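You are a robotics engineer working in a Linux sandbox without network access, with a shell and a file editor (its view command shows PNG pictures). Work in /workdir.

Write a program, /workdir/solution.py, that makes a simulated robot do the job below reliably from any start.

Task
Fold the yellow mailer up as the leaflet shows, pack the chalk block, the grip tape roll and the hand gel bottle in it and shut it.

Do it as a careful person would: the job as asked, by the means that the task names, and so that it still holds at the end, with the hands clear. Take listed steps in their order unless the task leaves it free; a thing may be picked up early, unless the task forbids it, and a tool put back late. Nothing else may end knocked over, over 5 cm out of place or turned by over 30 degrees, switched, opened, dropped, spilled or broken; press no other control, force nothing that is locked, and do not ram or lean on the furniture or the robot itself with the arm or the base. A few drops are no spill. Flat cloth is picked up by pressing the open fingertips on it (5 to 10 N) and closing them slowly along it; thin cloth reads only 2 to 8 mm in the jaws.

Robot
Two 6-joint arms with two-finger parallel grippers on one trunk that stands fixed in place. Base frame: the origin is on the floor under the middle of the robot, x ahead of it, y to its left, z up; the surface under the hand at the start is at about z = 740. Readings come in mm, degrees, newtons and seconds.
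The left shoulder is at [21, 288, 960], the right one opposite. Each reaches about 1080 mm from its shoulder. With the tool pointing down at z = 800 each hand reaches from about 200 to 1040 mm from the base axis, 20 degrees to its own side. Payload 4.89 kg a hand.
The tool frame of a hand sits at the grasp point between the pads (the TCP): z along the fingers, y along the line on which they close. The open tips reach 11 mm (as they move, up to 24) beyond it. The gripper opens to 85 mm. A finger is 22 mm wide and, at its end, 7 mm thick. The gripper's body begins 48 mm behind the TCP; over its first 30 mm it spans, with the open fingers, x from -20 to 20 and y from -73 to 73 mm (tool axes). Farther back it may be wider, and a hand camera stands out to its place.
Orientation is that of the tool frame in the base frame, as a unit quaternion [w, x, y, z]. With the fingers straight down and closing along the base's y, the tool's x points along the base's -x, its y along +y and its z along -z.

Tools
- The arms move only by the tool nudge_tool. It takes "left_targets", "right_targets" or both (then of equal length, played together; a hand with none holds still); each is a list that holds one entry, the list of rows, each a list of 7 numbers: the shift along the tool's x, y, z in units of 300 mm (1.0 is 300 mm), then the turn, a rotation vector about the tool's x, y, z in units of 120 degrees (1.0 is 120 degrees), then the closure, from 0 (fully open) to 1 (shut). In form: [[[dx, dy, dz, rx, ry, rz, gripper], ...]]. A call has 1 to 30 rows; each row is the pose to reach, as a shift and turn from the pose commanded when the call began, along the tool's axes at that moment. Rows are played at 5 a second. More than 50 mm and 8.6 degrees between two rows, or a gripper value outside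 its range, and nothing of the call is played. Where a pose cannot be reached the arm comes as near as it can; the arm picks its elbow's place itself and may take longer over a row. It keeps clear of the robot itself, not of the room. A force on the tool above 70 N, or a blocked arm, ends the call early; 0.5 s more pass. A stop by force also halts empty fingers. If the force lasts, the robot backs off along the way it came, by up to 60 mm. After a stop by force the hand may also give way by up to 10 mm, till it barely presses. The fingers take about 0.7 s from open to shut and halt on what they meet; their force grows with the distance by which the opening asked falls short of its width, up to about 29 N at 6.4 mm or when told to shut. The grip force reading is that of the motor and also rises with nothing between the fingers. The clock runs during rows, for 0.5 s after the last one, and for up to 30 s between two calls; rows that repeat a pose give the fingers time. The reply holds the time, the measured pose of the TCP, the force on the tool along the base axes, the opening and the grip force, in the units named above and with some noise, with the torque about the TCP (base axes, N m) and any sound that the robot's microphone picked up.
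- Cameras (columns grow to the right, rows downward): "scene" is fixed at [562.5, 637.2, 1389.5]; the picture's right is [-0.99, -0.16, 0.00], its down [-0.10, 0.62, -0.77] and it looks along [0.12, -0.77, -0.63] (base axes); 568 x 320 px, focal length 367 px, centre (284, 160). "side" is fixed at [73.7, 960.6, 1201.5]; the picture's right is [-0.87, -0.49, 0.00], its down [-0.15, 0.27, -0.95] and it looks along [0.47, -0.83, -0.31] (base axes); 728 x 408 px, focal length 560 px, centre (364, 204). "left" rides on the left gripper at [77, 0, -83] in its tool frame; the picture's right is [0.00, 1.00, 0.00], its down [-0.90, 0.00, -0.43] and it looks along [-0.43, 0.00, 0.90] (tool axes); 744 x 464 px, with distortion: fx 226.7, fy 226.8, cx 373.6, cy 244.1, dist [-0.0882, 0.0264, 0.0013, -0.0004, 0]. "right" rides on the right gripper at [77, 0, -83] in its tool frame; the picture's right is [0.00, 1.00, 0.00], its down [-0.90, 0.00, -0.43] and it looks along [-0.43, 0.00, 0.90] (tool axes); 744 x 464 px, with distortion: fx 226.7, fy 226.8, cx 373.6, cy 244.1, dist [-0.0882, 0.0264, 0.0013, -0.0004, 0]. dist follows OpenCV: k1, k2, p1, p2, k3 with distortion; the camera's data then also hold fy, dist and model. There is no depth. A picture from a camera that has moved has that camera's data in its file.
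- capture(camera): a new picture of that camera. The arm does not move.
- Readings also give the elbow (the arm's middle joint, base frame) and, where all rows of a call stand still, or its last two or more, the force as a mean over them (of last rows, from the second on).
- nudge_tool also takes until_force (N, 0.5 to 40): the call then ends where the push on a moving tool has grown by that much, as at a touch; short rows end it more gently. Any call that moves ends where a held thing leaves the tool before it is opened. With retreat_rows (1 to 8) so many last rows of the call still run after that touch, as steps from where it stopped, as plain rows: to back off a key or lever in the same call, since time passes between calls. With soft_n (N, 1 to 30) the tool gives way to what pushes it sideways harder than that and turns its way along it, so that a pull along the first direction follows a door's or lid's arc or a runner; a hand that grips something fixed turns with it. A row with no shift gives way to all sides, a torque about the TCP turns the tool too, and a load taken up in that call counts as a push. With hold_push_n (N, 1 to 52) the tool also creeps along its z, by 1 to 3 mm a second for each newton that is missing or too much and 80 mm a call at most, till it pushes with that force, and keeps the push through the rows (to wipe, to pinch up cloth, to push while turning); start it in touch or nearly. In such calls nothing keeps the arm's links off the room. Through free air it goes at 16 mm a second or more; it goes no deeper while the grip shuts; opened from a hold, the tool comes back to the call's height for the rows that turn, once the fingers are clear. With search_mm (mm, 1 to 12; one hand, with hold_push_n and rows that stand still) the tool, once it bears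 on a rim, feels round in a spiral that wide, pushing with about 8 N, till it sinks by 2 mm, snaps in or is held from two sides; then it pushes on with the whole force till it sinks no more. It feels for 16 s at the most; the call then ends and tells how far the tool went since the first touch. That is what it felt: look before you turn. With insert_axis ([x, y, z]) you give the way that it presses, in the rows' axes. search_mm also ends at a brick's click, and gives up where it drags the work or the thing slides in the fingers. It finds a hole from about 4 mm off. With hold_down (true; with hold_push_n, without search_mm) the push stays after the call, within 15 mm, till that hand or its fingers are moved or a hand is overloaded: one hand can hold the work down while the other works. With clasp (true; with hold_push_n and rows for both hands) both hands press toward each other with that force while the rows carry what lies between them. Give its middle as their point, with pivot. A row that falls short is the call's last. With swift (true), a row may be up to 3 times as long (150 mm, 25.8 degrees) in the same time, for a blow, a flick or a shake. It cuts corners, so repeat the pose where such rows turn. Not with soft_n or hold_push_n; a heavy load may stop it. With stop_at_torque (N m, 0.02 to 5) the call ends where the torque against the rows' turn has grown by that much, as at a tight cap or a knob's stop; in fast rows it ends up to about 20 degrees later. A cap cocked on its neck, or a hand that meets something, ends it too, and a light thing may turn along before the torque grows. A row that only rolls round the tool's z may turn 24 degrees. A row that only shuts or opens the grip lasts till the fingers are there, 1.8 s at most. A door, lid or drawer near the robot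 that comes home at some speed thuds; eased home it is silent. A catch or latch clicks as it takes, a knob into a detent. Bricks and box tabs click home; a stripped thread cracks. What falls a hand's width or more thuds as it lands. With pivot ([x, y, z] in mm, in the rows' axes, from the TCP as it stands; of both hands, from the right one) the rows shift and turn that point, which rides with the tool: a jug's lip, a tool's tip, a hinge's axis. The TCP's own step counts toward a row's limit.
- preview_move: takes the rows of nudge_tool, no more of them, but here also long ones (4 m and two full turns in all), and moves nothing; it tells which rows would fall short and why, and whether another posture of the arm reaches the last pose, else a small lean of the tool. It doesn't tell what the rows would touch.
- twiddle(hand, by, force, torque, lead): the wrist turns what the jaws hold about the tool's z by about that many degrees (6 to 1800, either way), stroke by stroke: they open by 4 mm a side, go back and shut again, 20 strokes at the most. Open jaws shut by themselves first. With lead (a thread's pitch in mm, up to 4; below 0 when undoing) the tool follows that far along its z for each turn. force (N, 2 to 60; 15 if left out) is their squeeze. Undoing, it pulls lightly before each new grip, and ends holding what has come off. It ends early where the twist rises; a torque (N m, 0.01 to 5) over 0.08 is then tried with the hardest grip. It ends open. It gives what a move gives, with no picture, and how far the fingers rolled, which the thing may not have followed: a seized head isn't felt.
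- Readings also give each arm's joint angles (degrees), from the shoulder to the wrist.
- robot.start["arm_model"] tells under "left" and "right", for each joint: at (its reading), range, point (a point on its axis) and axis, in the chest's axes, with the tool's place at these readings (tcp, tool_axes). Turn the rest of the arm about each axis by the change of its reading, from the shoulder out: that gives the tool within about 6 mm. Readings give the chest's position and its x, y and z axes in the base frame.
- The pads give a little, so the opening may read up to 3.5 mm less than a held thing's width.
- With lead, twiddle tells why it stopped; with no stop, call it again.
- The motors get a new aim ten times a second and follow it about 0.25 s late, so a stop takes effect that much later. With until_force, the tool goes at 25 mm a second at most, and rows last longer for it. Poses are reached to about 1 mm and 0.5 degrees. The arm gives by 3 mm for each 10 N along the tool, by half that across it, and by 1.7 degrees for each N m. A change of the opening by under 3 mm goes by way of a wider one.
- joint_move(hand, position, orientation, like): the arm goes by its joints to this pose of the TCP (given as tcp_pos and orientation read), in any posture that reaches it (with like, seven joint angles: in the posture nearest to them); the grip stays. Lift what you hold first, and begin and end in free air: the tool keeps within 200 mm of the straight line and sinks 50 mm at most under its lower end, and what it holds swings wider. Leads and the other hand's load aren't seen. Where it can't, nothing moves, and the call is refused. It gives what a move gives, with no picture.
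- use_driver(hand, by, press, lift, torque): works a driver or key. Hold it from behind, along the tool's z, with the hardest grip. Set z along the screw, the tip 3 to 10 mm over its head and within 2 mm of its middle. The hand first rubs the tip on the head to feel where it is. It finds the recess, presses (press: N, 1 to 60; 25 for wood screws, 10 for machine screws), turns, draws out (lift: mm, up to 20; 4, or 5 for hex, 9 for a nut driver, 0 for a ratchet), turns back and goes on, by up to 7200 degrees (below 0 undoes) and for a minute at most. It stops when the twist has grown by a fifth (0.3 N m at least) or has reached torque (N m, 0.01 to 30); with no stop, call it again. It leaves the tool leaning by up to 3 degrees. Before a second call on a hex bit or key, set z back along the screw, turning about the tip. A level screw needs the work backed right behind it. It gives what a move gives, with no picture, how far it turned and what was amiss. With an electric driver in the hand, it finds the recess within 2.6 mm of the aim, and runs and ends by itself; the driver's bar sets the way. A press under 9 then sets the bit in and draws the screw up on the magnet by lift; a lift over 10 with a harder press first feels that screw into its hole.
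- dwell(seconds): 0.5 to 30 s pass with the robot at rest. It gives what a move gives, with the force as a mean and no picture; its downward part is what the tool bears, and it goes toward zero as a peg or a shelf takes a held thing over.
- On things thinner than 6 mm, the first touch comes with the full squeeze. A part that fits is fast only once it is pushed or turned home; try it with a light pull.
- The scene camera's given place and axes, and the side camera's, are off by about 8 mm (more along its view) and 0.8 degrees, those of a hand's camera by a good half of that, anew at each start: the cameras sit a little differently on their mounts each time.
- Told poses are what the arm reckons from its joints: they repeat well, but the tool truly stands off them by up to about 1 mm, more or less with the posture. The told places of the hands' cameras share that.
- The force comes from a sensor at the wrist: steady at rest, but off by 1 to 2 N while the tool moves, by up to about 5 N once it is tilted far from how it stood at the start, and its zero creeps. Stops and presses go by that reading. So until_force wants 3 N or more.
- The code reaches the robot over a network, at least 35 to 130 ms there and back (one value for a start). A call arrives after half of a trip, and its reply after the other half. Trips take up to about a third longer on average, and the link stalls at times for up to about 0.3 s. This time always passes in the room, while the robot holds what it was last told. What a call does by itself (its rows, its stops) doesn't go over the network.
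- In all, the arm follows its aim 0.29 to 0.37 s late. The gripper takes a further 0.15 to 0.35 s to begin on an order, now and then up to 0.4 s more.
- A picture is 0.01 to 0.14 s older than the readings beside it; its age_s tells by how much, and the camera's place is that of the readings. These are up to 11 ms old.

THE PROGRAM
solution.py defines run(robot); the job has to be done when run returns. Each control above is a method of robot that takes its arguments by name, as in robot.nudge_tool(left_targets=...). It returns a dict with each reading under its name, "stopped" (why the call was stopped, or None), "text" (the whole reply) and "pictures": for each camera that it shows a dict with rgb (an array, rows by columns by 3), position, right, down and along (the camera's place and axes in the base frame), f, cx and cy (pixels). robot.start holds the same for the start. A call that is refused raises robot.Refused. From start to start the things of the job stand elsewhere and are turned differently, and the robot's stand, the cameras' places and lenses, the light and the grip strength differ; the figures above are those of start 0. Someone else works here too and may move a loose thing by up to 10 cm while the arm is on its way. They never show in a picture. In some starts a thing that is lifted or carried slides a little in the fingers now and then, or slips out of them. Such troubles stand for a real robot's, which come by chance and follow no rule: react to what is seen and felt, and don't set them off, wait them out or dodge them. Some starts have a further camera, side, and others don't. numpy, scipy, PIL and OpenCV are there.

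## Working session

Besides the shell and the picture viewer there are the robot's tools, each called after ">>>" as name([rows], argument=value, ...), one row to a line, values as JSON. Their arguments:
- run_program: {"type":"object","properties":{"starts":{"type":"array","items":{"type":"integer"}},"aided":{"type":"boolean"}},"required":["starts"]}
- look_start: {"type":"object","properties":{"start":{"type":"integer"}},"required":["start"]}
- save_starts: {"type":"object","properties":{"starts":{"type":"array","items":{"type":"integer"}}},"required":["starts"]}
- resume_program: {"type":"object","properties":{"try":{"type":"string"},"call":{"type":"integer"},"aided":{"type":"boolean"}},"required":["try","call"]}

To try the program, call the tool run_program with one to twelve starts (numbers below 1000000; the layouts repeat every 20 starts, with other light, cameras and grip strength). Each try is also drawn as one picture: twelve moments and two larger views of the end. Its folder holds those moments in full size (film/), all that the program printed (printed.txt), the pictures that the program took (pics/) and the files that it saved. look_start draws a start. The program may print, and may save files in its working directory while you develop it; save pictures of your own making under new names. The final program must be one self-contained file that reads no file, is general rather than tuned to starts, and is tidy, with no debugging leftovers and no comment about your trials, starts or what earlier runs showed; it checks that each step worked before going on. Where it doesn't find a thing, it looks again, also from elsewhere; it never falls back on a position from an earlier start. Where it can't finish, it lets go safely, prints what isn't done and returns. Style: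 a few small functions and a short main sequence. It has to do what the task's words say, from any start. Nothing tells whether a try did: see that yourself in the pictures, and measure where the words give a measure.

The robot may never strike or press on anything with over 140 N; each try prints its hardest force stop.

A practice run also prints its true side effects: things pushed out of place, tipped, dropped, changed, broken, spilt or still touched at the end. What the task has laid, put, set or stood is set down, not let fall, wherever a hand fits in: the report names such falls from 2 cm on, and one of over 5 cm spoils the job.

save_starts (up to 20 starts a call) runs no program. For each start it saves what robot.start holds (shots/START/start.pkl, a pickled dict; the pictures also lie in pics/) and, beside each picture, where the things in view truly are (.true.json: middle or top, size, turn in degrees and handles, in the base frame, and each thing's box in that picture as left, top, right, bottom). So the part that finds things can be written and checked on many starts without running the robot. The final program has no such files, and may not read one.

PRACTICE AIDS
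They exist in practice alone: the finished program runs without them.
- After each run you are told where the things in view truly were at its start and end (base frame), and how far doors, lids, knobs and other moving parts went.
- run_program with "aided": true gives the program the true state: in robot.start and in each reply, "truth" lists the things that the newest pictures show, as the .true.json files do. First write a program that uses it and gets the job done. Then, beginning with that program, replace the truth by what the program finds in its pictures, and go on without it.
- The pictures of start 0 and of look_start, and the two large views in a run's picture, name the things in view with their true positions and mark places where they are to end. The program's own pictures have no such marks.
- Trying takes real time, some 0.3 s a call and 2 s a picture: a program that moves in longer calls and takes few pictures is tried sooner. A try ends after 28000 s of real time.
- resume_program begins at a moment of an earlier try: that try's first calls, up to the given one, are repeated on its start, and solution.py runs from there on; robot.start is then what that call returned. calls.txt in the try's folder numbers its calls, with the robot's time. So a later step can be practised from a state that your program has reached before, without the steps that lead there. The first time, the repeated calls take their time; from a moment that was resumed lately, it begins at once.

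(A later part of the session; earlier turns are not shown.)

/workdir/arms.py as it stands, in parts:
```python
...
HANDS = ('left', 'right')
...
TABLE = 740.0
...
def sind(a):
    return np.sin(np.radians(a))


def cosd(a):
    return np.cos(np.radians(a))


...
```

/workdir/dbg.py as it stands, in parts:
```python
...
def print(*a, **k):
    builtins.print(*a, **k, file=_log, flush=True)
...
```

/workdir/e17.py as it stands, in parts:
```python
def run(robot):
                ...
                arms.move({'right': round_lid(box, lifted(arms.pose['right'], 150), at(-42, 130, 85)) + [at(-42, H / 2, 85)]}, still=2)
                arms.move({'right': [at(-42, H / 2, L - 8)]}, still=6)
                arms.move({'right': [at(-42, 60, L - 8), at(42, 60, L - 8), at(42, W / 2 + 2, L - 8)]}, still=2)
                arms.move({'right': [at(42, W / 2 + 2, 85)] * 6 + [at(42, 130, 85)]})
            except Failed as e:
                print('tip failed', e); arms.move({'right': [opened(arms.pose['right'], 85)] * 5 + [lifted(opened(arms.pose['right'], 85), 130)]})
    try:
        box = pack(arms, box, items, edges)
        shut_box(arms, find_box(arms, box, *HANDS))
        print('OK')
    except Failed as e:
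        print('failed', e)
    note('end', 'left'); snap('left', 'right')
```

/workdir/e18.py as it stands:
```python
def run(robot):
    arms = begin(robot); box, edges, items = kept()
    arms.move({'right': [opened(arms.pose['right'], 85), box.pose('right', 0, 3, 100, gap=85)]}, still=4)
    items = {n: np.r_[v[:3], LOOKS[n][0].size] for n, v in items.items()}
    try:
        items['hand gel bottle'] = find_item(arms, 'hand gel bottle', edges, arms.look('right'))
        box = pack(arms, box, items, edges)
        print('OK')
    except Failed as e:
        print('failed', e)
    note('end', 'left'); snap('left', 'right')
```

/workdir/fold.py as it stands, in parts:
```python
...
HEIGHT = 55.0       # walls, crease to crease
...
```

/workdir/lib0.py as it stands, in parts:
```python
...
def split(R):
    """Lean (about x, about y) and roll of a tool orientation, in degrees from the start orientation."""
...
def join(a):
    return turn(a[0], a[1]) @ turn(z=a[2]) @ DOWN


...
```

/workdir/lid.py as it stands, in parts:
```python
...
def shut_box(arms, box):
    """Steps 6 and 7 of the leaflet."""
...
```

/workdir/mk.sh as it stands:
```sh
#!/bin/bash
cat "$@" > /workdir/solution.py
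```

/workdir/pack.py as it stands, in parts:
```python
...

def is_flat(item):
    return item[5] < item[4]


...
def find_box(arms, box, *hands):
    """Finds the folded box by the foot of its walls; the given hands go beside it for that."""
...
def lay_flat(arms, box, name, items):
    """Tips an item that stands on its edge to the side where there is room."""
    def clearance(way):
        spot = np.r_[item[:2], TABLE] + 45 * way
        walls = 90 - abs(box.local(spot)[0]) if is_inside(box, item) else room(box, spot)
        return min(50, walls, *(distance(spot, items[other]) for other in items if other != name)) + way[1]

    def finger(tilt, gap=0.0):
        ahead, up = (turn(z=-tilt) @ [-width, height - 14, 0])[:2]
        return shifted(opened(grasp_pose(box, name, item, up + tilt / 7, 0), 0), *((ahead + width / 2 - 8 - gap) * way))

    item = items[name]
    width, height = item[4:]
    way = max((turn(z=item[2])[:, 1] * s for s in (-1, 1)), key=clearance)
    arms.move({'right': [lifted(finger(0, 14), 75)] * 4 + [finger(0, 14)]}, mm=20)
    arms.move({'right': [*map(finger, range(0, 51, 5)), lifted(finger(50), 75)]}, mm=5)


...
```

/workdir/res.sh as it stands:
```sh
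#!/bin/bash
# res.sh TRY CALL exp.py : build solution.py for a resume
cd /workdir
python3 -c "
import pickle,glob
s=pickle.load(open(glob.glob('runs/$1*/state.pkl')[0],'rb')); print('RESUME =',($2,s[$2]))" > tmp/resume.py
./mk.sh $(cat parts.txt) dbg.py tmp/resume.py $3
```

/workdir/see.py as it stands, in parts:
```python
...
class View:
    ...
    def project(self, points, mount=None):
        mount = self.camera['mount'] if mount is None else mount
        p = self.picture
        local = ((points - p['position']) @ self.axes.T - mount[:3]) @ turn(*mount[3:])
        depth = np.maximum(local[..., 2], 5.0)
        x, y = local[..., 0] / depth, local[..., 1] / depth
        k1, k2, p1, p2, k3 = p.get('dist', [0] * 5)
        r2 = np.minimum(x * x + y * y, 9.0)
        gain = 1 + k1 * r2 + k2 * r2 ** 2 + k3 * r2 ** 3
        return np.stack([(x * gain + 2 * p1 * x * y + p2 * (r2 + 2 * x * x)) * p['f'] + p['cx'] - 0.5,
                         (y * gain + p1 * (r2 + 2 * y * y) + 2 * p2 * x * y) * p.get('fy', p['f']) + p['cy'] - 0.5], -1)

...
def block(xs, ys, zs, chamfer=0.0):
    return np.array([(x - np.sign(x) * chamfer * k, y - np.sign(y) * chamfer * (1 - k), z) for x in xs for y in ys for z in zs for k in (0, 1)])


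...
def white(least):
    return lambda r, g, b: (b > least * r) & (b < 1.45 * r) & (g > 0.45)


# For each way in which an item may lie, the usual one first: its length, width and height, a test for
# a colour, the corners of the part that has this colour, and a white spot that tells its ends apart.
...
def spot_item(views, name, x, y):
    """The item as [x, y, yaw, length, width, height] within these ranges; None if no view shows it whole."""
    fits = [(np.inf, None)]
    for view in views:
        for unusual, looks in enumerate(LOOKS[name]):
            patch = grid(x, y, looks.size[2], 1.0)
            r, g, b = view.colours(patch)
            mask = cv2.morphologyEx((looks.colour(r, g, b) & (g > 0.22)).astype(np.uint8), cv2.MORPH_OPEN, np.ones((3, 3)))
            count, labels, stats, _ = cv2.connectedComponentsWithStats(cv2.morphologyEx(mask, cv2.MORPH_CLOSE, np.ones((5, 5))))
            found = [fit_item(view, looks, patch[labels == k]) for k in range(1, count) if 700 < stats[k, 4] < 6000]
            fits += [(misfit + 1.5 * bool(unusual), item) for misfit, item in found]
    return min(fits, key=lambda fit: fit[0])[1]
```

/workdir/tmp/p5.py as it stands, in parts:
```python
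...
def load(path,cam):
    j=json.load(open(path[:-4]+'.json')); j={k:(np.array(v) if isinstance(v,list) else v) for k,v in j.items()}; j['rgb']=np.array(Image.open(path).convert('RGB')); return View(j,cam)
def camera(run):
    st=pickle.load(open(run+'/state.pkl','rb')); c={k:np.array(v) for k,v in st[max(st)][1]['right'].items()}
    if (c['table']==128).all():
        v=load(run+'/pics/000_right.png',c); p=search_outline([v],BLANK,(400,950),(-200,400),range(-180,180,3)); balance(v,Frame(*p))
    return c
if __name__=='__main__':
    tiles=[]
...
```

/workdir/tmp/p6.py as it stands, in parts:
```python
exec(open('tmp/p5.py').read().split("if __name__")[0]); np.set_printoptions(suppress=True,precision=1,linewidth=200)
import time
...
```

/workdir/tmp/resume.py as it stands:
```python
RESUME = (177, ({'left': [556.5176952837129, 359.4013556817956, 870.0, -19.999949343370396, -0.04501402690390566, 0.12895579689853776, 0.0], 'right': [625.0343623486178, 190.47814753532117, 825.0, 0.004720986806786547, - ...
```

```bash
cd /workdir && sed -n 1,16p runs/051_start5/calls.txt | tr '\n' ';'; echo; grep -A3 -E "^#(18[0-9]|19[0-2]) nudge" runs/051_start5/texts.txt | grep -E "^#" | tr '\n' ' '; echo; grep -E "^#|right_tcp|right_ori|right_wrist_force" runs/051_start5/texts.txt | sed -n 1,60p | tail -42 | tr '\n' ' ' | sed 's/#/\n#/g' | cut -c1-220; ./sheet 'runs/051_start5/pics/2[12][0-9]_right.png' 3 640
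```

```text
1 0.1 s capture;2 0.2 s capture;3 4.4 s nudge_tool;4 4.5 s capture;5 4.7 s capture;6 7.5 s nudge_tool;7 7.6 s capture;8 7.7 s capture;9 10.3 s nudge_tool;10 10.5 s capture;11 10.9 s capture;12 14.0 s nudge_tool;13 14.1 s capture;14 15.8 s nudge_tool;15 15.9 s capture;16 18.6 s nudge_tool;
#180 nudge_tool t: 414.4 #182 nudge_tool t: 418.4 #184 nudge_tool t: 422.6 #186 nudge_tool t: 425.2 #187 nudge_tool t: 429.9 #188 nudge_tool t: 431.9 #190 nudge_tool t: 434.3 #192 nudge_tool t: 436.9 
right_wrist_force: [-0.1, 1.1, 0.0] 
#185 capture taken 
#186 nudge_tool t: 425.2 right_tcp_pos: [813.4, 51.5, 793.2] right_orientation: [0.024, 0.369, 0.929, 0.034] right_wrist_force: [-0.3, 0.5, 0.5] 
#187 nudge_tool t: 429.9 right_tcp_pos: [842.2, 81.6, 841.0] right_orientation: [0.024, 0.369, 0.928, 0.034] right_wrist_force: [0.0, 0.8, -0.4] 
#188 nudge_tool t: 431.9 right_tcp_pos: [835.9, 75.4, 828.3] right_orientation: [0.024, 0.369, 0.928, 0.034] right_wrist_force: [-0.2, 0.6, 0.0] 
#189 capture taken 
#190 nudge_tool t: 434.3 right_tcp_pos: [843.7, 84.1, 829.4] right_orientation: [0.036, 0.382, 0.922, 0.052] right_wrist_force: [0.1, 0.5, 0.2] 
#191 capture taken 
#192 nudge_tool t: 436.9 right_tcp_pos: [820.4, 60.0, 793.8] right_orientation: [0.036, 0.377, 0.924, 0.053] right_wrist_force: [0.6, 0.9, 0.3] 
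#193 nudge_tool t: 441.7 right_tcp_pos: [849.7, 89.9, 840.7] right_orientation: [0.036, 0.377, 0.924, 0.053] right_wrist_force: [0.2, 0.9, -0.1] 
#194 nudge_tool t: 443.7 right_tcp_pos: [843.7, 83.7, 829.6] right_orientation: [0.037, 0.378, 0.924, 0.054] right_wrist_force: [0.0, 0.4, 0.4] 
#195 capture taken 
#196 nudge_tool t: 446.1 right_tcp_pos: [850.8, 91.2, 830.3] right_orientation: [0.05, 0.381, 0.921, 0.069] right_wrist_force: [0.0, 0.4, 0.5] 
#197 capture taken 
#198 nudge_tool t: 448.7 right_tcp_pos: [827.1, 67.6, 795.1] right_orientation: [0.05, 0.377, 0.922, 0.068] right_wrist_force: [0.5, 0.3, 0.4] 
```

View /workdir/tmp/sheet.png

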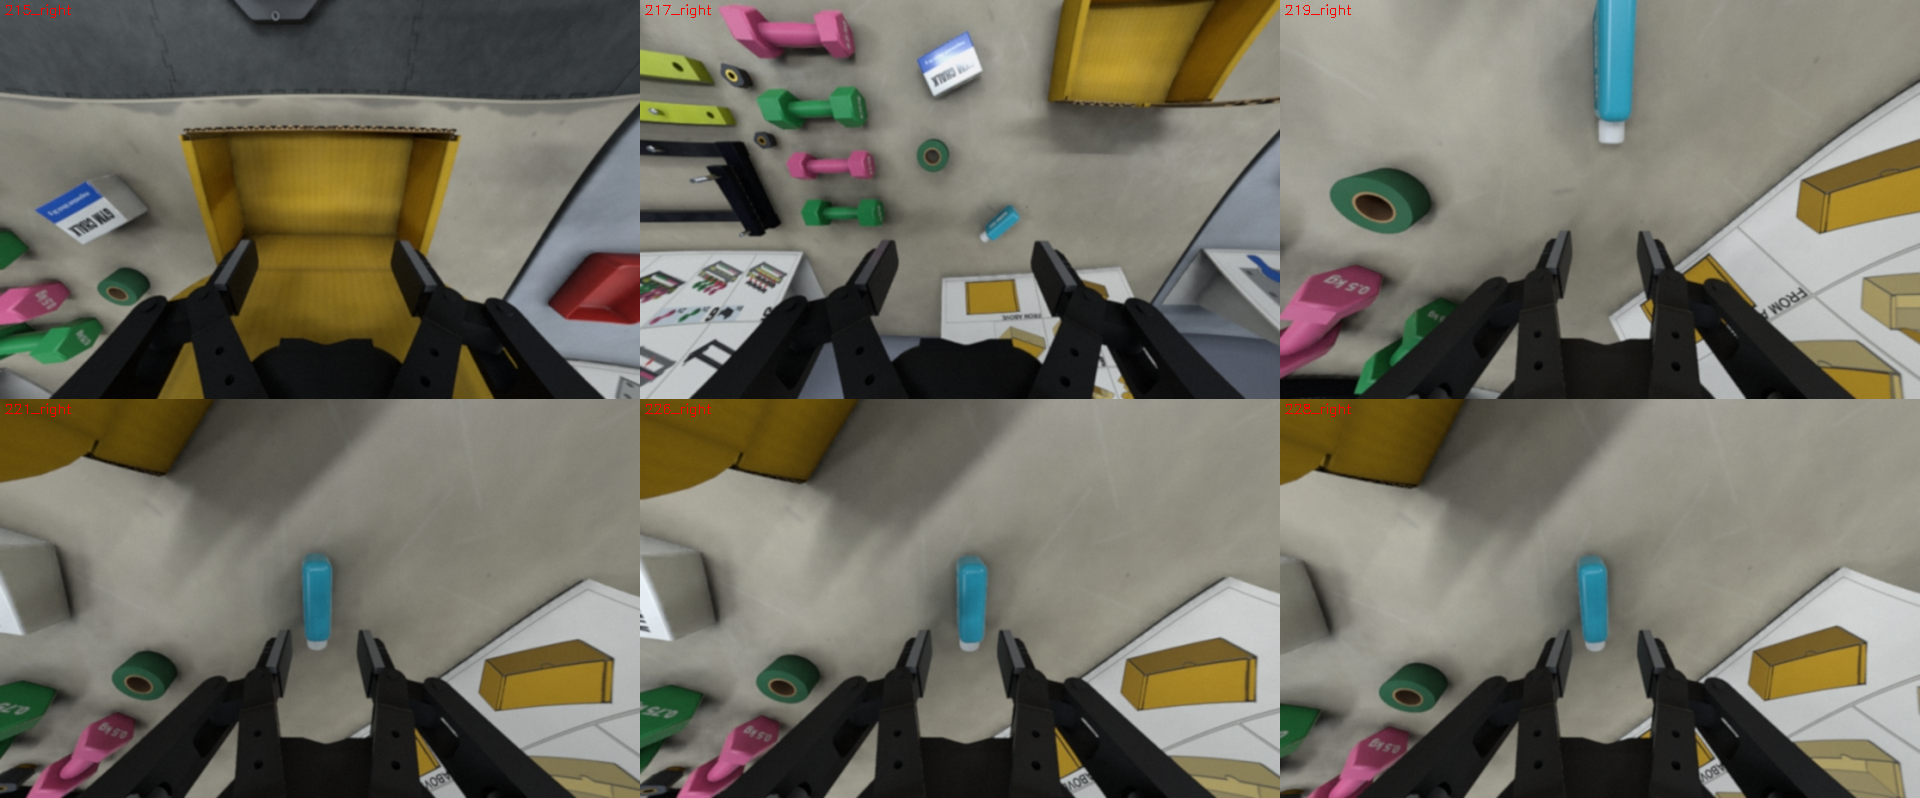

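```bash
cd /workdir && python3 - <<'E'
s=open('pack.py').read()
s=s.replace('''def is_flat(item):
    return item[5] < item[4]
''','''def is_low(item):
    return item[5] < HEIGHT - 10
''').replace('is_flat(','is_low(').replace('Tips an item that stands on its edge to','Tips an item that stands too tall for the box to')
open('pack.py','w').write(s)
s=open('e18.py').read().replace("        print('OK')","        shut_box(arms, find_box(arms, box, *HANDS))\n        print('OK')"); open('e18.py','w').write(s)
E
./res.sh 042_start5 177 e18.py
```

```text
(no output)
```

>>> resume_program(try="042_start5", call=177, aided=true)

```text
start 5: the program ran to its end; ended at 469 s after 35 calls; force stops 0; side effects: none; picture: runs/052_start5/film.png
truly, at the start (base frame, mm): yellow mailer middle [736.0, 240.0, 741.0], turned -84.0 degrees; chalk block middle [644.0, -88.0, 755.0], turned -65.0 degrees; yellow mailer inside top [740.0, 240.0, 743.0], turned -84.0 degrees; grip tape roll middle [768.0, -119.0, 752.0], turned -16.0 degrees; hand gel bottle middle [888.0, 3.0, 751.0], turned -40.0 degrees; vinyl hand weight middle [694.0, -290.0, 764.0], turned 0.0 degrees; vinyl hand weight middle [606.0, -290.0, 761.0], turned 0.0 degrees; vinyl hand weight middle [782.0, -290.0, 761.0], turned 0.0 degrees; thumb nut middle [650.0, -404.0, 749.0], turned -90.0 degrees; thumb nut middle [738.0, -404.0, 749.0], turned -90.0 degrees; vinyl hand weight middle [870.0, -290.0, 764.0], turned 0.0 degrees; yellow mailer left front ear middle [639.0, 352.0, 741.0], turned to -0.0 degrees (shut 90.0, open 0.0); yellow mailer left outer wall middle [724.0, 365.0, 741.0], turned to -0.0 degrees (shut 90.0, open 0.0); yellow mailer left wall top middle [721.0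, 396.0, 741.0], turned to 0.0 degrees (shut 90.0, open 0.0); yellow mailer front wall middle [650.0, 232.0, 741.0], turned to 0.0 degrees (shut 90.0, open 0.0); yellow mailer left inner wall middle [718.0, 426.0, 741.0], turned to 0.0 degrees (shut 90.0, open 0.0)
truly, at the end (base frame, mm): yellow mailer middle [625.0, 161.0, 741.0], turned -90.0 degrees; chalk block middle [644.0, -88.0, 755.0], turned -65.0 degrees; yellow mailer inside top [629.0, 161.0, 743.0], turned -90.0 degrees; grip tape roll middle [768.0, -119.0, 752.0], turned -16.0 degrees; hand gel bottle middle [633.0, 221.0, 763.0], turned 3.0 degrees; yellow mailer tuck flap middle [699.0, 161.0, 935.0], turned to 0.4 degrees (shut 90.0, open 0.0); yellow mailer right lid wing middle [693.0, 54.0, 855.0], turned to 0.3 degrees (shut 90.0, open 0.0); yellow mailer left wall top middle [625.0, 256.0, 797.0], turned to 87.2 degrees (shut 90.0, open 0.0); yellow mailer lid middle [693.0, 161.0, 854.0], turned to 0.5 degrees (shut 90.0, open 0.0); yellow mailer left front ear middle [590.0, 256.0, 770.0], turned to 89.5 degrees (shut 90.0, open 0.0); yellow mailer left lid wing middle [693.0, 268.0, 855.0], turned to 0.1 degrees (shut 90.0, open 0.0); yellow mailer left outer wall middle [625.0, 259.0, 769.0], turned to 89.4 degrees (shut 90.0, open 0.0); yellow mailer left inner wall middle [625.0, 252.0, 770.0], turned to 92.1 degrees (shut 90.0, open 0.0); yellow mailer left back ear middle [661.0, 256.0, 770.0], turned to 89.5 degrees (shut 90.0, open 0.0); yellow mailer right wall top middle [625.0, 65.0, 797.0], turned to 84.5 degrees (shut 90.0, open 0.0); yellow mailer right back ear middle [661.0, 66.0, 770.0], turned to 89.5 degrees (shut 90.0, open 0.0)
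truly, parts that move: yellow mailer left front ear turns from 90 (shut) to 0 (open) degrees: -0 at the start, -0 to 89.5 on the way, 89.5 at the end; yellow mailer left outer wall turns from 90 (shut) to 0 (open) degrees: -0 at the start, -0 to 89.4 on the way, 89.4 at the end; yellow mailer left wall top turns from 90 (shut) to 0 (open) degrees: 0 at the start, 0 to 87.2 on the way, 87.2 at the end; yellow mailer front wall turns from 90 (shut) to 0 (open) degrees: 0 at the start, 0 to 85.4 on the way, 85.4 at the end; yellow mailer left inner wall turns from 90 (shut) to 0 (open) degrees: 0 at the start, 0 to 92.1 on the way, 92.1 at the end; yellow mailer lid turns from 90 (shut) to 0 (open) degrees: 0.5 at the start, 0.5 to 0.5 on the way, 0.5 at the end; yellow mailer left lid wing turns from 90 (shut) to 0 (open) degrees: 0.1 at the start, 0.1 to 0.1 on the way, 0.1 at the end; yellow mailer back wall turns from 90 (shut) to 0 (open) degrees: 85.4 at the start, 85.4 to 85.4 on the way, 85.4 at the end
```

```bash
cd /workdir && cut -c1-150 runs/052_start5/log.txt | grep -E "item|lies|fail|OK|thud|sticks|reach" ; cat runs/052_start5/printed.txt
```

```text
item hand gel bottle [836.9  73.  317.9  85.   22.   40. ] ([834.0, 75.0, 760.0], -42.0)
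item hand gel bottle [835.8  74.6 316.5  85.   22.   40. ] ([834.0, 75.0, 760.0], -42.0)
   #194: stopped in row 7 (right hand): the force on the tool changed by as much as was asked; the commanded pose now lies on the row's line, as far a
failed the hand gel bottle was not found
```

```bash
cd /workdir; ls runs/052_start5/pics | grep right.png | tr '\n' ' '; ./sheet 'runs/052_start5/pics/2[3-4][0-9]_right.png' 3 640
```

```text
215_right.png 217_right.png 219_right.png 221_right.png 228_right.png 238_right.png 240_right.png 242_right.png 244_right.png 246_right.png 248_right.png 250_right.png 
```

View /workdir/tmp/sheet.png

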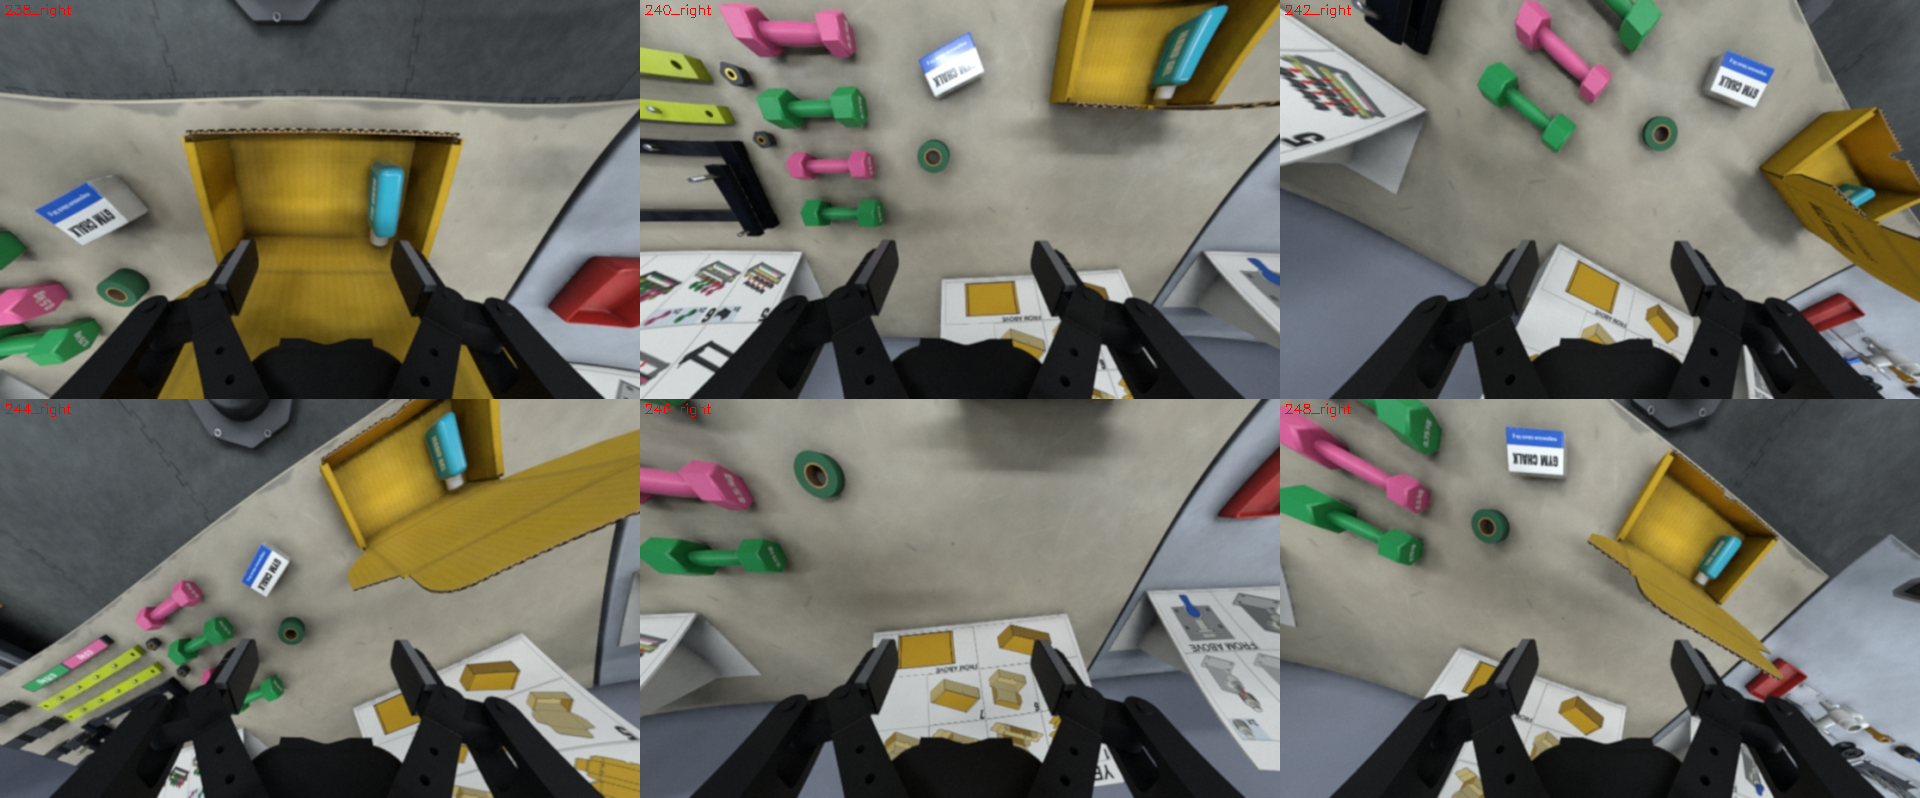

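```bash
cd /workdir && python3 - <<'E'
s=open('see.py').read()
a=s.index("# For each way in which"); b=s.index("WAYS = ")
s=s[:a]+'''# The ways in which an item may show, the usual one first: its length, width and height as it lies, a test for a colour, the
# corners of the part that has this colour (in the box the card tints its sides), and a white spot that tells its ends apart.
Looks = collections.namedtuple('Looks', 'size colour solid spot', defaults=[None])
RIM = [(25.5 * cosd(a), 25.5 * sind(a)) for a in range(0, 360, 15)]
LOOKS = {
    'hand gel bottle': [Looks((85, w, h), turquoise, block((-42, 25), (-w / 2, w / 2), (low, h - 3), w / 11), (34, 0, h / 2 + 6))
                        for w, h in ((40, 22), (22, 40)) for low in (4, h - 6)],
    'chalk block': [Looks((75, 50, 30), blue, block((-37, 37), (-25, -6), (30,)), (0, 20, 30)),
                    *(Looks((75, w, h), white(least), block((-37, 37), (-w / 2, w / 2), (low, h)))
                      for w, h in ((50, 30), (30, 50)) for least, low in ((1.06, 3), (1.12, h), (0.9, h)))],
    'grip tape roll': [*(Looks((51, 51, 25), green, np.array([(x, y, z) for x, y in RIM for z in (low, 25)])) for low in (1, 24)),
                       Looks((51, 25, 51), green, np.array([(x, y, z + 25.5) for x, z in RIM for y in (-12, 12)]))]}
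'''+s[b:]
s=s.replace("for unusual, looks in enumerate(LOOKS[name]):","for looks in LOOKS[name]:").replace("1.5 * bool(unusual)","1.5 * (looks.size != LOOKS[name][0].size)")
open('see.py','w').write(s)
E
cat > tmp/p8.py <<'E'
exec(open('tmp/p5.py').read().split("if __name__")[0]); np.set_printoptions(suppress=True,precision=1,linewidth=200)
import re,os
from multiprocessing import Pool
fi=fit_item
def fit_item(view,looks,blob):
    r=fi(view,looks,blob)
    if r[0]<99:
        eye=view.picture['position']; L.append('%d:%.1f'%([id(x) for x in LOOKS[N]].index(id(looks)),r[0]-2*np.linalg.norm(r[1][:2]-eye[:2])/(eye[2]-TABLE)))
    return r
def job(run):
    global L,N
    st=pickle.load(open(run+'/state.pkl','rb')); k=st[max(st)][2]
    if 'box' not in k: return ''
    c=camera(run); x,y,_=k['box']; last=None; out=''
    for p in sorted(glob.glob(run+'/pics/*_right.png')):
        j=json.load(open(p[:-4]+'.json')); e=j['position']
        if abs(e[2]-947)<4 and abs(e[0]-x+74)<15 and abs(e[1]-y)<15 and int(p[-13:-10])>190: last=p
    if not last: return ''
    v=load(last,c)
    for N in LOOKS:
        L=[]; r=spot_item([v],N,(x-100,x+100),(y-130,y+130)); out+=' | %s %s'%(None if r is None else int(r[5]),' '.join(L))
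    return last[5:-10]+out+'\n'
with Pool(4) as P: print(''.join(P.map(job,[r for r in sorted(glob.glob('runs/0*')) if r[5:8] in ('037','040','042','044','050','052') and os.path.exists(r+'/state.pkl')])))
E
python3 tmp/p8.py
```

```text
(no output)
```

```bash
cd /workdir && python3 -c "
import json,pickle
print(json.load(open('runs/044_start55/pics/240_right.json'))['position']); st=pickle.load(open('runs/044_start55/state.pkl','rb')); print(st[max(st)][2]['box'])"
```

```text
[552.4, 17.8, 933.1]
[625.704375817681, 18.11608220059225, -89.56814919454703]
```

```bash
cd /workdir && sed -i 's/abs(e\[2\]-947)<4/abs(e[2]-933)<4/' tmp/p8.py && python3 tmp/p8.py
```

```text
040_start12/pics/246 | 22 0:1.3 1:0.8 | 30 0:0.7 6:2.5 | 25 0:2.4 1:0.4 2:2.4
040_start14/pics/258 | 22 0:1.5 1:0.8 2:3.0 | 30 0:0.8 | 25 0:2.5 1:0.4 2:2.5
040_start26/pics/268 | 22 0:1.5 1:0.8 | 30 0:0.7 6:2.5 | 25 0:2.3 1:0.2 2:2.4
040_start27/pics/253 | 22 0:1.6 1:0.9 | 30 0:0.8 6:2.9 | 25 0:2.0 1:0.3 2:2.4
042_start22/pics/243 | 22 0:1.8 1:1.3 3:2.9 | 30 0:0.8 6:2.6 | 25 0:2.5 1:0.4 2:2.3
042_start5/pics/214 | None  | None  | None 
044_start10/pics/249 | 22 0:1.5 1:0.8 | 30 0:0.9 6:2.9 | 25 0:2.4 1:0.4 2:2.4
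044_start47/pics/253 | 22 0:1.6 1:0.9 3:3.0 | 30 0:0.7 6:2.9 | 25 0:2.5 1:0.4 2:2.4
044_start49/pics/262 | 22 0:1.5 1:0.9 | 30 0:0.9 6:2.7 | 25 0:2.5 1:0.3 2:2.3
044_start51/pics/242 | 22 0:1.9 1:1.5 3:2.7 | 30 0:0.7 6:2.5 | 25 0:2.8 1:0.4 2:2.4
044_start55/pics/240 | 22 0:1.5 1:0.8 | 30 0:0.7 6:2.5 | 25 0:2.8 1:0.4 2:2.3
044_start59/pics/248 | 22 0:1.6 1:1.0 3:3.0 | 30 0:0.8 6:2.6 | 25 0:2.5 1:0.4 2:2.3
050_start51/pics/273 | 22 0:1.9 1:1.5 3:2.9 | 30 0:1.1 6:2.4 | 25 0:2.5 1:0.5 2:2.4
052_start5/pics/238 | 40 3:1.1 | None  | None 
```

```bash
cd /workdir && ./mk.sh $(cat parts.txt) dbg.py main.py && python3 -c "import solution" && cat > sm <<'E'
#!/bin/bash
# sm RUN : one line per start
for d in /workdir/runs/$1_start*; do f=$d/log.txt; [ -f $f ] || f=$d/printed.txt; echo "$(basename $d): $(grep -E 'Not done|The mailer is folded|Error' $f $d/printed.txt -h | sort -u | cut -c1-200) $(grep -c thud $f) thud"; done
E
chmod +x sm
```

```text
(no output)
```

>>> run_program(starts=[60,61,62,63,64,65,66,68,72,74,77,78], aided=true)

```text
start 60: the program ran to its end; ended at 623 s after 277 calls; force stops 0; side effects: none; picture: runs/053_start60/film.png
truly, at the start (base frame, mm): yellow mailer middle [641.0, -12.0, 741.0], turned 57.0 degrees; chalk block middle [600.0, -237.0, 755.0], turned -160.0 degrees; yellow mailer inside top [638.0, -10.0, 743.0], turned 57.0 degrees; grip tape roll middle [454.0, -253.0, 752.0], turned 126.0 degrees; hand gel bottle middle [738.0, -266.0, 751.0], turned 152.0 degrees; yellow mailer right back ear middle [634.0, 136.0, 741.0], turned to 0.0 degrees (shut 90.0, open 0.0); yellow mailer right wall top middle [725.0, 120.0, 741.0], turned to 0.0 degrees (shut 90.0, open 0.0); yellow mailer right inner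 wall middle [742.0, 146.0, 741.0], turned to 0.0 degrees (shut 90.0, open 0.0); yellow mailer right outer wall middle [709.0, 94.0, 741.0], turned to -0.0 degrees (shut 90.0, open 0.0); vinyl hand weight middle [632.0, -490.0, 761.0], turned 0.0 degrees; yellow mailer right lid wing middle [553.0, 171.0, 741.0], turned to 0.0 degrees (shut 90.0, open 0.0); vinyl hand weight middle [720.0, -490.0, 764.0], turned 0.0 degrees; vinyl hand weight middle [544.0, -490.0, 764.0], turned 0.0 degrees; yellow mailer right front ear middle [778.0, 44.0, 741.0], turned to -0.0 degrees (shut 90.0, open 0.0); yellow mailer back wall middle [568.0, 35.0, 741.0], turned to -0.0 degrees (shut 90.0, open 0.0); yellow mailer lid middle [496.0, 80.0, 741.0], turned to -0.0 degrees (shut 90.0, open 0.0)
truly, at the end (base frame, mm): yellow mailer middle [564.0, 19.0, 741.0], turned -90.0 degrees; chalk block middle [571.0, 28.0, 758.0], turned 180.0 degrees; yellow mailer inside top [568.0, 19.0, 743.0], turned -90.0 degrees; grip tape roll middle [561.0, -31.0, 755.0], turned -166.0 degrees; hand gel bottle middle [574.0, 75.0, 754.0], turned 179.0 degrees; yellow mailer right wall top middle [564.0, -76.0, 797.0], turned to 86.0 degrees (shut 90.0, open 0.0); yellow mailer left wall top middle [565.0, 114.0, 797.0], turned to 85.7 degrees (shut 90.0, open 0.0); yellow mailer right front ear middle [529.0, -76.0, 770.0], turned to 89.5 degrees (shut 90.0, open 0.0); yellow mailer left front ear middle [530.0, 114.0, 770.0], turned to 89.5 degrees (shut 90.0, open 0.0); yellow mailer right outer wall middle [564.0, -80.0, 769.0], turned to 89.5 degrees (shut 90.0, open 0.0); yellow mailer right lid wing middle [563.0, -69.0, 774.0], turned to 88.9 degrees (shut 90.0, open 0.0); yellow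 mailer left outer wall middle [565.0, 117.0, 769.0], turned to 89.5 degrees (shut 90.0, open 0.0); yellow mailer right inner wall middle [564.0, -73.0, 770.0], turned to 93.2 degrees (shut 90.0, open 0.0); yellow mailer left lid wing middle [564.0, 106.0, 774.0], turned to 88.9 degrees (shut 90.0, open 0.0); yellow mailer left inner wall middle [565.0, 110.0, 770.0], turned to 93.5 degrees (shut 90.0, open 0.0); yellow mailer right back ear middle [596.0, -77.0, 767.0], turned to 89.5 degrees (shut 90.0, open 0.0)
truly, parts that move: yellow mailer right back ear turns from 90 (shut) to 0 (open) degrees: 0 at the start, -30.6 to 143.3 on the way, 89.5 at the end; yellow mailer right wall top turns from 90 (shut) to 0 (open) degrees: 0 at the start, 0 to 97.7 on the way, 86 at the end; yellow mailer right inner wall turns from 90 (shut) to 0 (open) degrees: 0 at the start, 0 to 108.8 on the way, 93.2 at the end; yellow mailer right outer wall turns from 90 (shut) to 0 (open) degrees: -0 at the start, -0.2 to 90.5 on the way, 89.5 at the end; yellow mailer right lid wing turns from 90 (shut) to 0 (open) degrees: 0 at the start, -1 to 153.3 on the way, 88.9 at the end; yellow mailer right front ear turns from 90 (shut) to 0 (open) degrees: -0 at the start, -33.8 to 148.4 on the way, 89.5 at the end; yellow mailer back wall turns from 90 (shut) to 0 (open) degrees: -0 at the start, -0.7 to 148.7 on the way, 91.4 at the end; yellow mailer lid turns from 90 (shut) to 0 (open) degrees: -0 at the start, -4.5 to 90.9 on the way, 90.9 at the end

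start 61: the program ran to its end; ended at 622 s after 271 calls; force stops 0; side effects: none; picture: runs/053_start61/film.png
truly, at the start (base frame, mm): yellow mailer middle [758.0, 118.0, 741.0], turned -58.0 degrees; chalk block middle [922.0, -264.0, 755.0], turned -13.0 degrees; yellow mailer inside top [761.0, 120.0, 743.0], turned -58.0 degrees; grip tape roll middle [711.0, -144.0, 752.0], turned -121.0 degrees; hand gel bottle middle [921.0, -152.0, 751.0], turned -154.0 degrees; yellow mailer left front ear middle [621.0, 176.0, 741.0], turned to -0.0 degrees (shut 90.0, open 0.0); yellow mailer left wall top middle [674.0, 251.0, 741.0], turned to 0.0 degrees (shut 90.0, open 0.0); yellow mailer left outer wall middle [691.0, 225.0, 741.0], turned to -0.0 degrees (shut 90.0, open 0.0); yellow mailer left inner wall middle [658.0, 277.0, 741.0], turned to 0.0 degrees (shut 90.0, open 0.0); yellow mailer front wall middle [684.0, 73.0, 741.0], turned to 0.0 degrees (shut 90.0, open 0.0); vinyl hand weight middle [656.0, -390.0, 761.0], turned 0.0 degrees; yellow mailer left back ear middle [766.0, 266.0, 741.0], turned to 0.0 degrees (shut 90.0, open 0.0); yellow mailer right front ear middle [749.0, -29.0, 741.0], turned to -0.0 degrees (shut 90.0, open 0.0); vinyl hand weight middle [744.0, -390.0, 764.0], turned 0.0 degrees; yellow mailer back wall middle [831.0, 164.0, 741.0], turned to -0.0 degrees (shut 90.0, open 0.0); yellow mailer right outer wall middle [824.0, 11.0, 741.0], turned to -0.0 degrees (shut 90.0, open 0.0)
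truly, at the end (base frame, mm): yellow mailer middle [677.0, 116.0, 741.0], turned -91.0 degrees; chalk block middle [686.0, 126.0, 758.0], turned -1.0 degrees; yellow mailer inside top [681.0, 116.0, 743.0], turned -91.0 degrees; grip tape roll middle [675.0, 65.0, 755.0], turned -54.0 degrees; hand gel bottle middle [691.0, 171.0, 754.0], turned 179.0 degrees; yellow mailer right wall top middle [676.0, 21.0, 797.0], turned to 85.6 degrees (shut 90.0, open 0.0); yellow mailer left wall top middle [678.0, 211.0, 797.0], turned to 87.8 degrees (shut 90.0, open 0.0); yellow mailer right front ear middle [641.0, 22.0, 770.0], turned to 89.5 degrees (shut 90.0, open 0.0); yellow mailer left front ear middle [643.0, 212.0, 770.0], turned to 89.5 degrees (shut 90.0, open 0.0); yellow mailer right outer wall middle [676.0, 18.0, 769.0], turned to 89.5 degrees (shut 90.0, open 0.0); yellow mailer left outer wall middle [678.0, 215.0, 769.0], turned to 89.5 degrees (shut 90.0, open 0.0); yellow mailer right lid wing middle [676.0, 29.0, 774.0], turned to 88.9 degrees (shut 90.0, open 0.0); yellow mailer right inner wall middle [676.0, 25.0, 770.0], turned to 93.7 degrees (shut 90.0, open 0.0); yellow mailer left lid wing middle [678.0, 204.0, 774.0], turned to 88.9 degrees (shut 90.0, open 0.0); yellow mailer left inner wall middle [678.0, 208.0, 770.0], turned to 91.5 degrees (shut 90.0, open 0.0); yellow mailer right back ear middle [708.0, 21.0, 767.0], turned to 89.5 degrees (shut 90.0, open 0.0)
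truly, parts that move: yellow mailer left front ear turns from 90 (shut) to 0 (open) degrees: -0 at the start, -27.2 to 148.1 on the way, 89.5 at the end; yellow mailer left wall top turns from 90 (shut) to 0 (open) degrees: 0 at the start, 0 to 98.4 on the way, 87.8 at the end; yellow mailer left outer wall turns from 90 (shut) to 0 (open) degrees: -0 at the start, -0 to 90.5 on the way, 89.5 at the end; yellow mailer left inner wall turns from 90 (shut) to 0 (open) degrees: 0 at the start, 0 to 107.1 on the way, 91.5 at the end; yellow mailer front wall turns from 90 (shut) to 0 (open) degrees: 0 at the start, -0.2 to 146 on the way, 85.7 at the end; yellow mailer left back ear turns from 90 (shut) to 0 (open) degrees: 0 at the start, -27.8 to 145.2 on the way, 89.5 at the end; yellow mailer right front ear turns from 90 (shut) to 0 (open) degrees: -0 at the start, -27.2 to 144.6 on the way, 89.5 at the end; yellow mailer back wall turns from 90 (shut) to 0 (open) degrees: -0 at the start, -0.5 to 148 on the way, 91.4 at the end

start 62: the program ran to its end; ended at 623 s after 261 calls; force stops 0; side effects: none; picture: runs/053_start62/film.png
truly, at the start (base frame, mm): yellow mailer middle [547.0, 188.0, 741.0], turned -98.0 degrees; chalk block middle [816.0, -147.0, 755.0], turned 84.0 degrees; yellow mailer inside top [551.0, 187.0, 743.0], turned -98.0 degrees; grip tape roll middle [683.0, -44.0, 752.0], turned -45.0 degrees; hand gel bottle middle [630.0, -189.0, 751.0], turned -89.0 degrees; yellow mailer left outer wall middle [566.0, 313.0, 741.0], turned to -0.0 degrees (shut 90.0, open 0.0); yellow mailer left wall top middle [570.0, 343.0, 741.0], turned to 0.0 degrees (shut 90.0, open 0.0); yellow mailer left front ear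 middle [481.0, 320.0, 741.0], turned to -0.0 degrees (shut 90.0, open 0.0); yellow mailer front wall middle [462.0, 200.0, 741.0], turned to 0.0 degrees (shut 90.0, open 0.0); yellow mailer left back ear middle [649.0, 295.0, 741.0], turned to 0.0 degrees (shut 90.0, open 0.0); yellow mailer back wall middle [633.0, 175.0, 741.0], turned to -0.0 degrees (shut 90.0, open 0.0); yellow mailer left inner wall middle [574.0, 373.0, 741.0], turned to 0.0 degrees (shut 90.0, open 0.0); vinyl hand weight middle [506.0, -340.0, 761.0], turned 0.0 degrees; vinyl hand weight middle [594.0, -340.0, 764.0], turned 0.0 degrees; yellow mailer left lid wing middle [734.0, 269.0, 741.0], turned to 0.0 degrees (shut 90.0, open 0.0); yellow mailer lid middle [717.0, 163.0, 741.0], turned to -0.0 degrees (shut 90.0, open 0.0)
truly, at the end (base frame, mm): yellow mailer middle [568.0, 202.0, 741.0], turned -90.0 degrees; chalk block middle [576.0, 214.0, 758.0], turned 0.0 degrees; yellow mailer inside top [572.0, 202.0, 743.0], turned -90.0 degrees; grip tape roll middle [566.0, 154.0, 755.0], turned 15.0 degrees; hand gel bottle middle [577.0, 261.0, 754.0], turned 180.0 degrees; yellow mailer right wall top middle [568.0, 107.0, 797.0], turned to 85.1 degrees (shut 90.0, open 0.0); yellow mailer left wall top middle [567.0, 298.0, 797.0], turned to 87.5 degrees (shut 90.0, open 0.0); yellow mailer right front ear middle [533.0, 107.0, 770.0], turned to 89.5 degrees (shut 90.0, open 0.0); yellow mailer left front ear middle [532.0, 297.0, 770.0], turned to 89.5 degrees (shut 90.0, open 0.0); yellow mailer right outer wall middle [568.0, 104.0, 769.0], turned to 89.5 degrees (shut 90.0, open 0.0); yellow mailer left outer wall middle [567.0, 301.0, 769.0], turned to 89.5 degrees (shut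 90.0, open 0.0); yellow mailer right lid wing middle [568.0, 115.0, 774.0], turned to 88.9 degrees (shut 90.0, open 0.0); yellow mailer right inner wall middle [568.0, 111.0, 770.0], turned to 94.1 degrees (shut 90.0, open 0.0); yellow mailer left lid wing middle [567.0, 290.0, 774.0], turned to 88.9 degrees (shut 90.0, open 0.0); yellow mailer left inner wall middle [567.0, 294.0, 770.0], turned to 91.7 degrees (shut 90.0, open 0.0); yellow mailer right back ear middle [600.0, 107.0, 767.0], turned to 89.5 degrees (shut 90.0, open 0.0)
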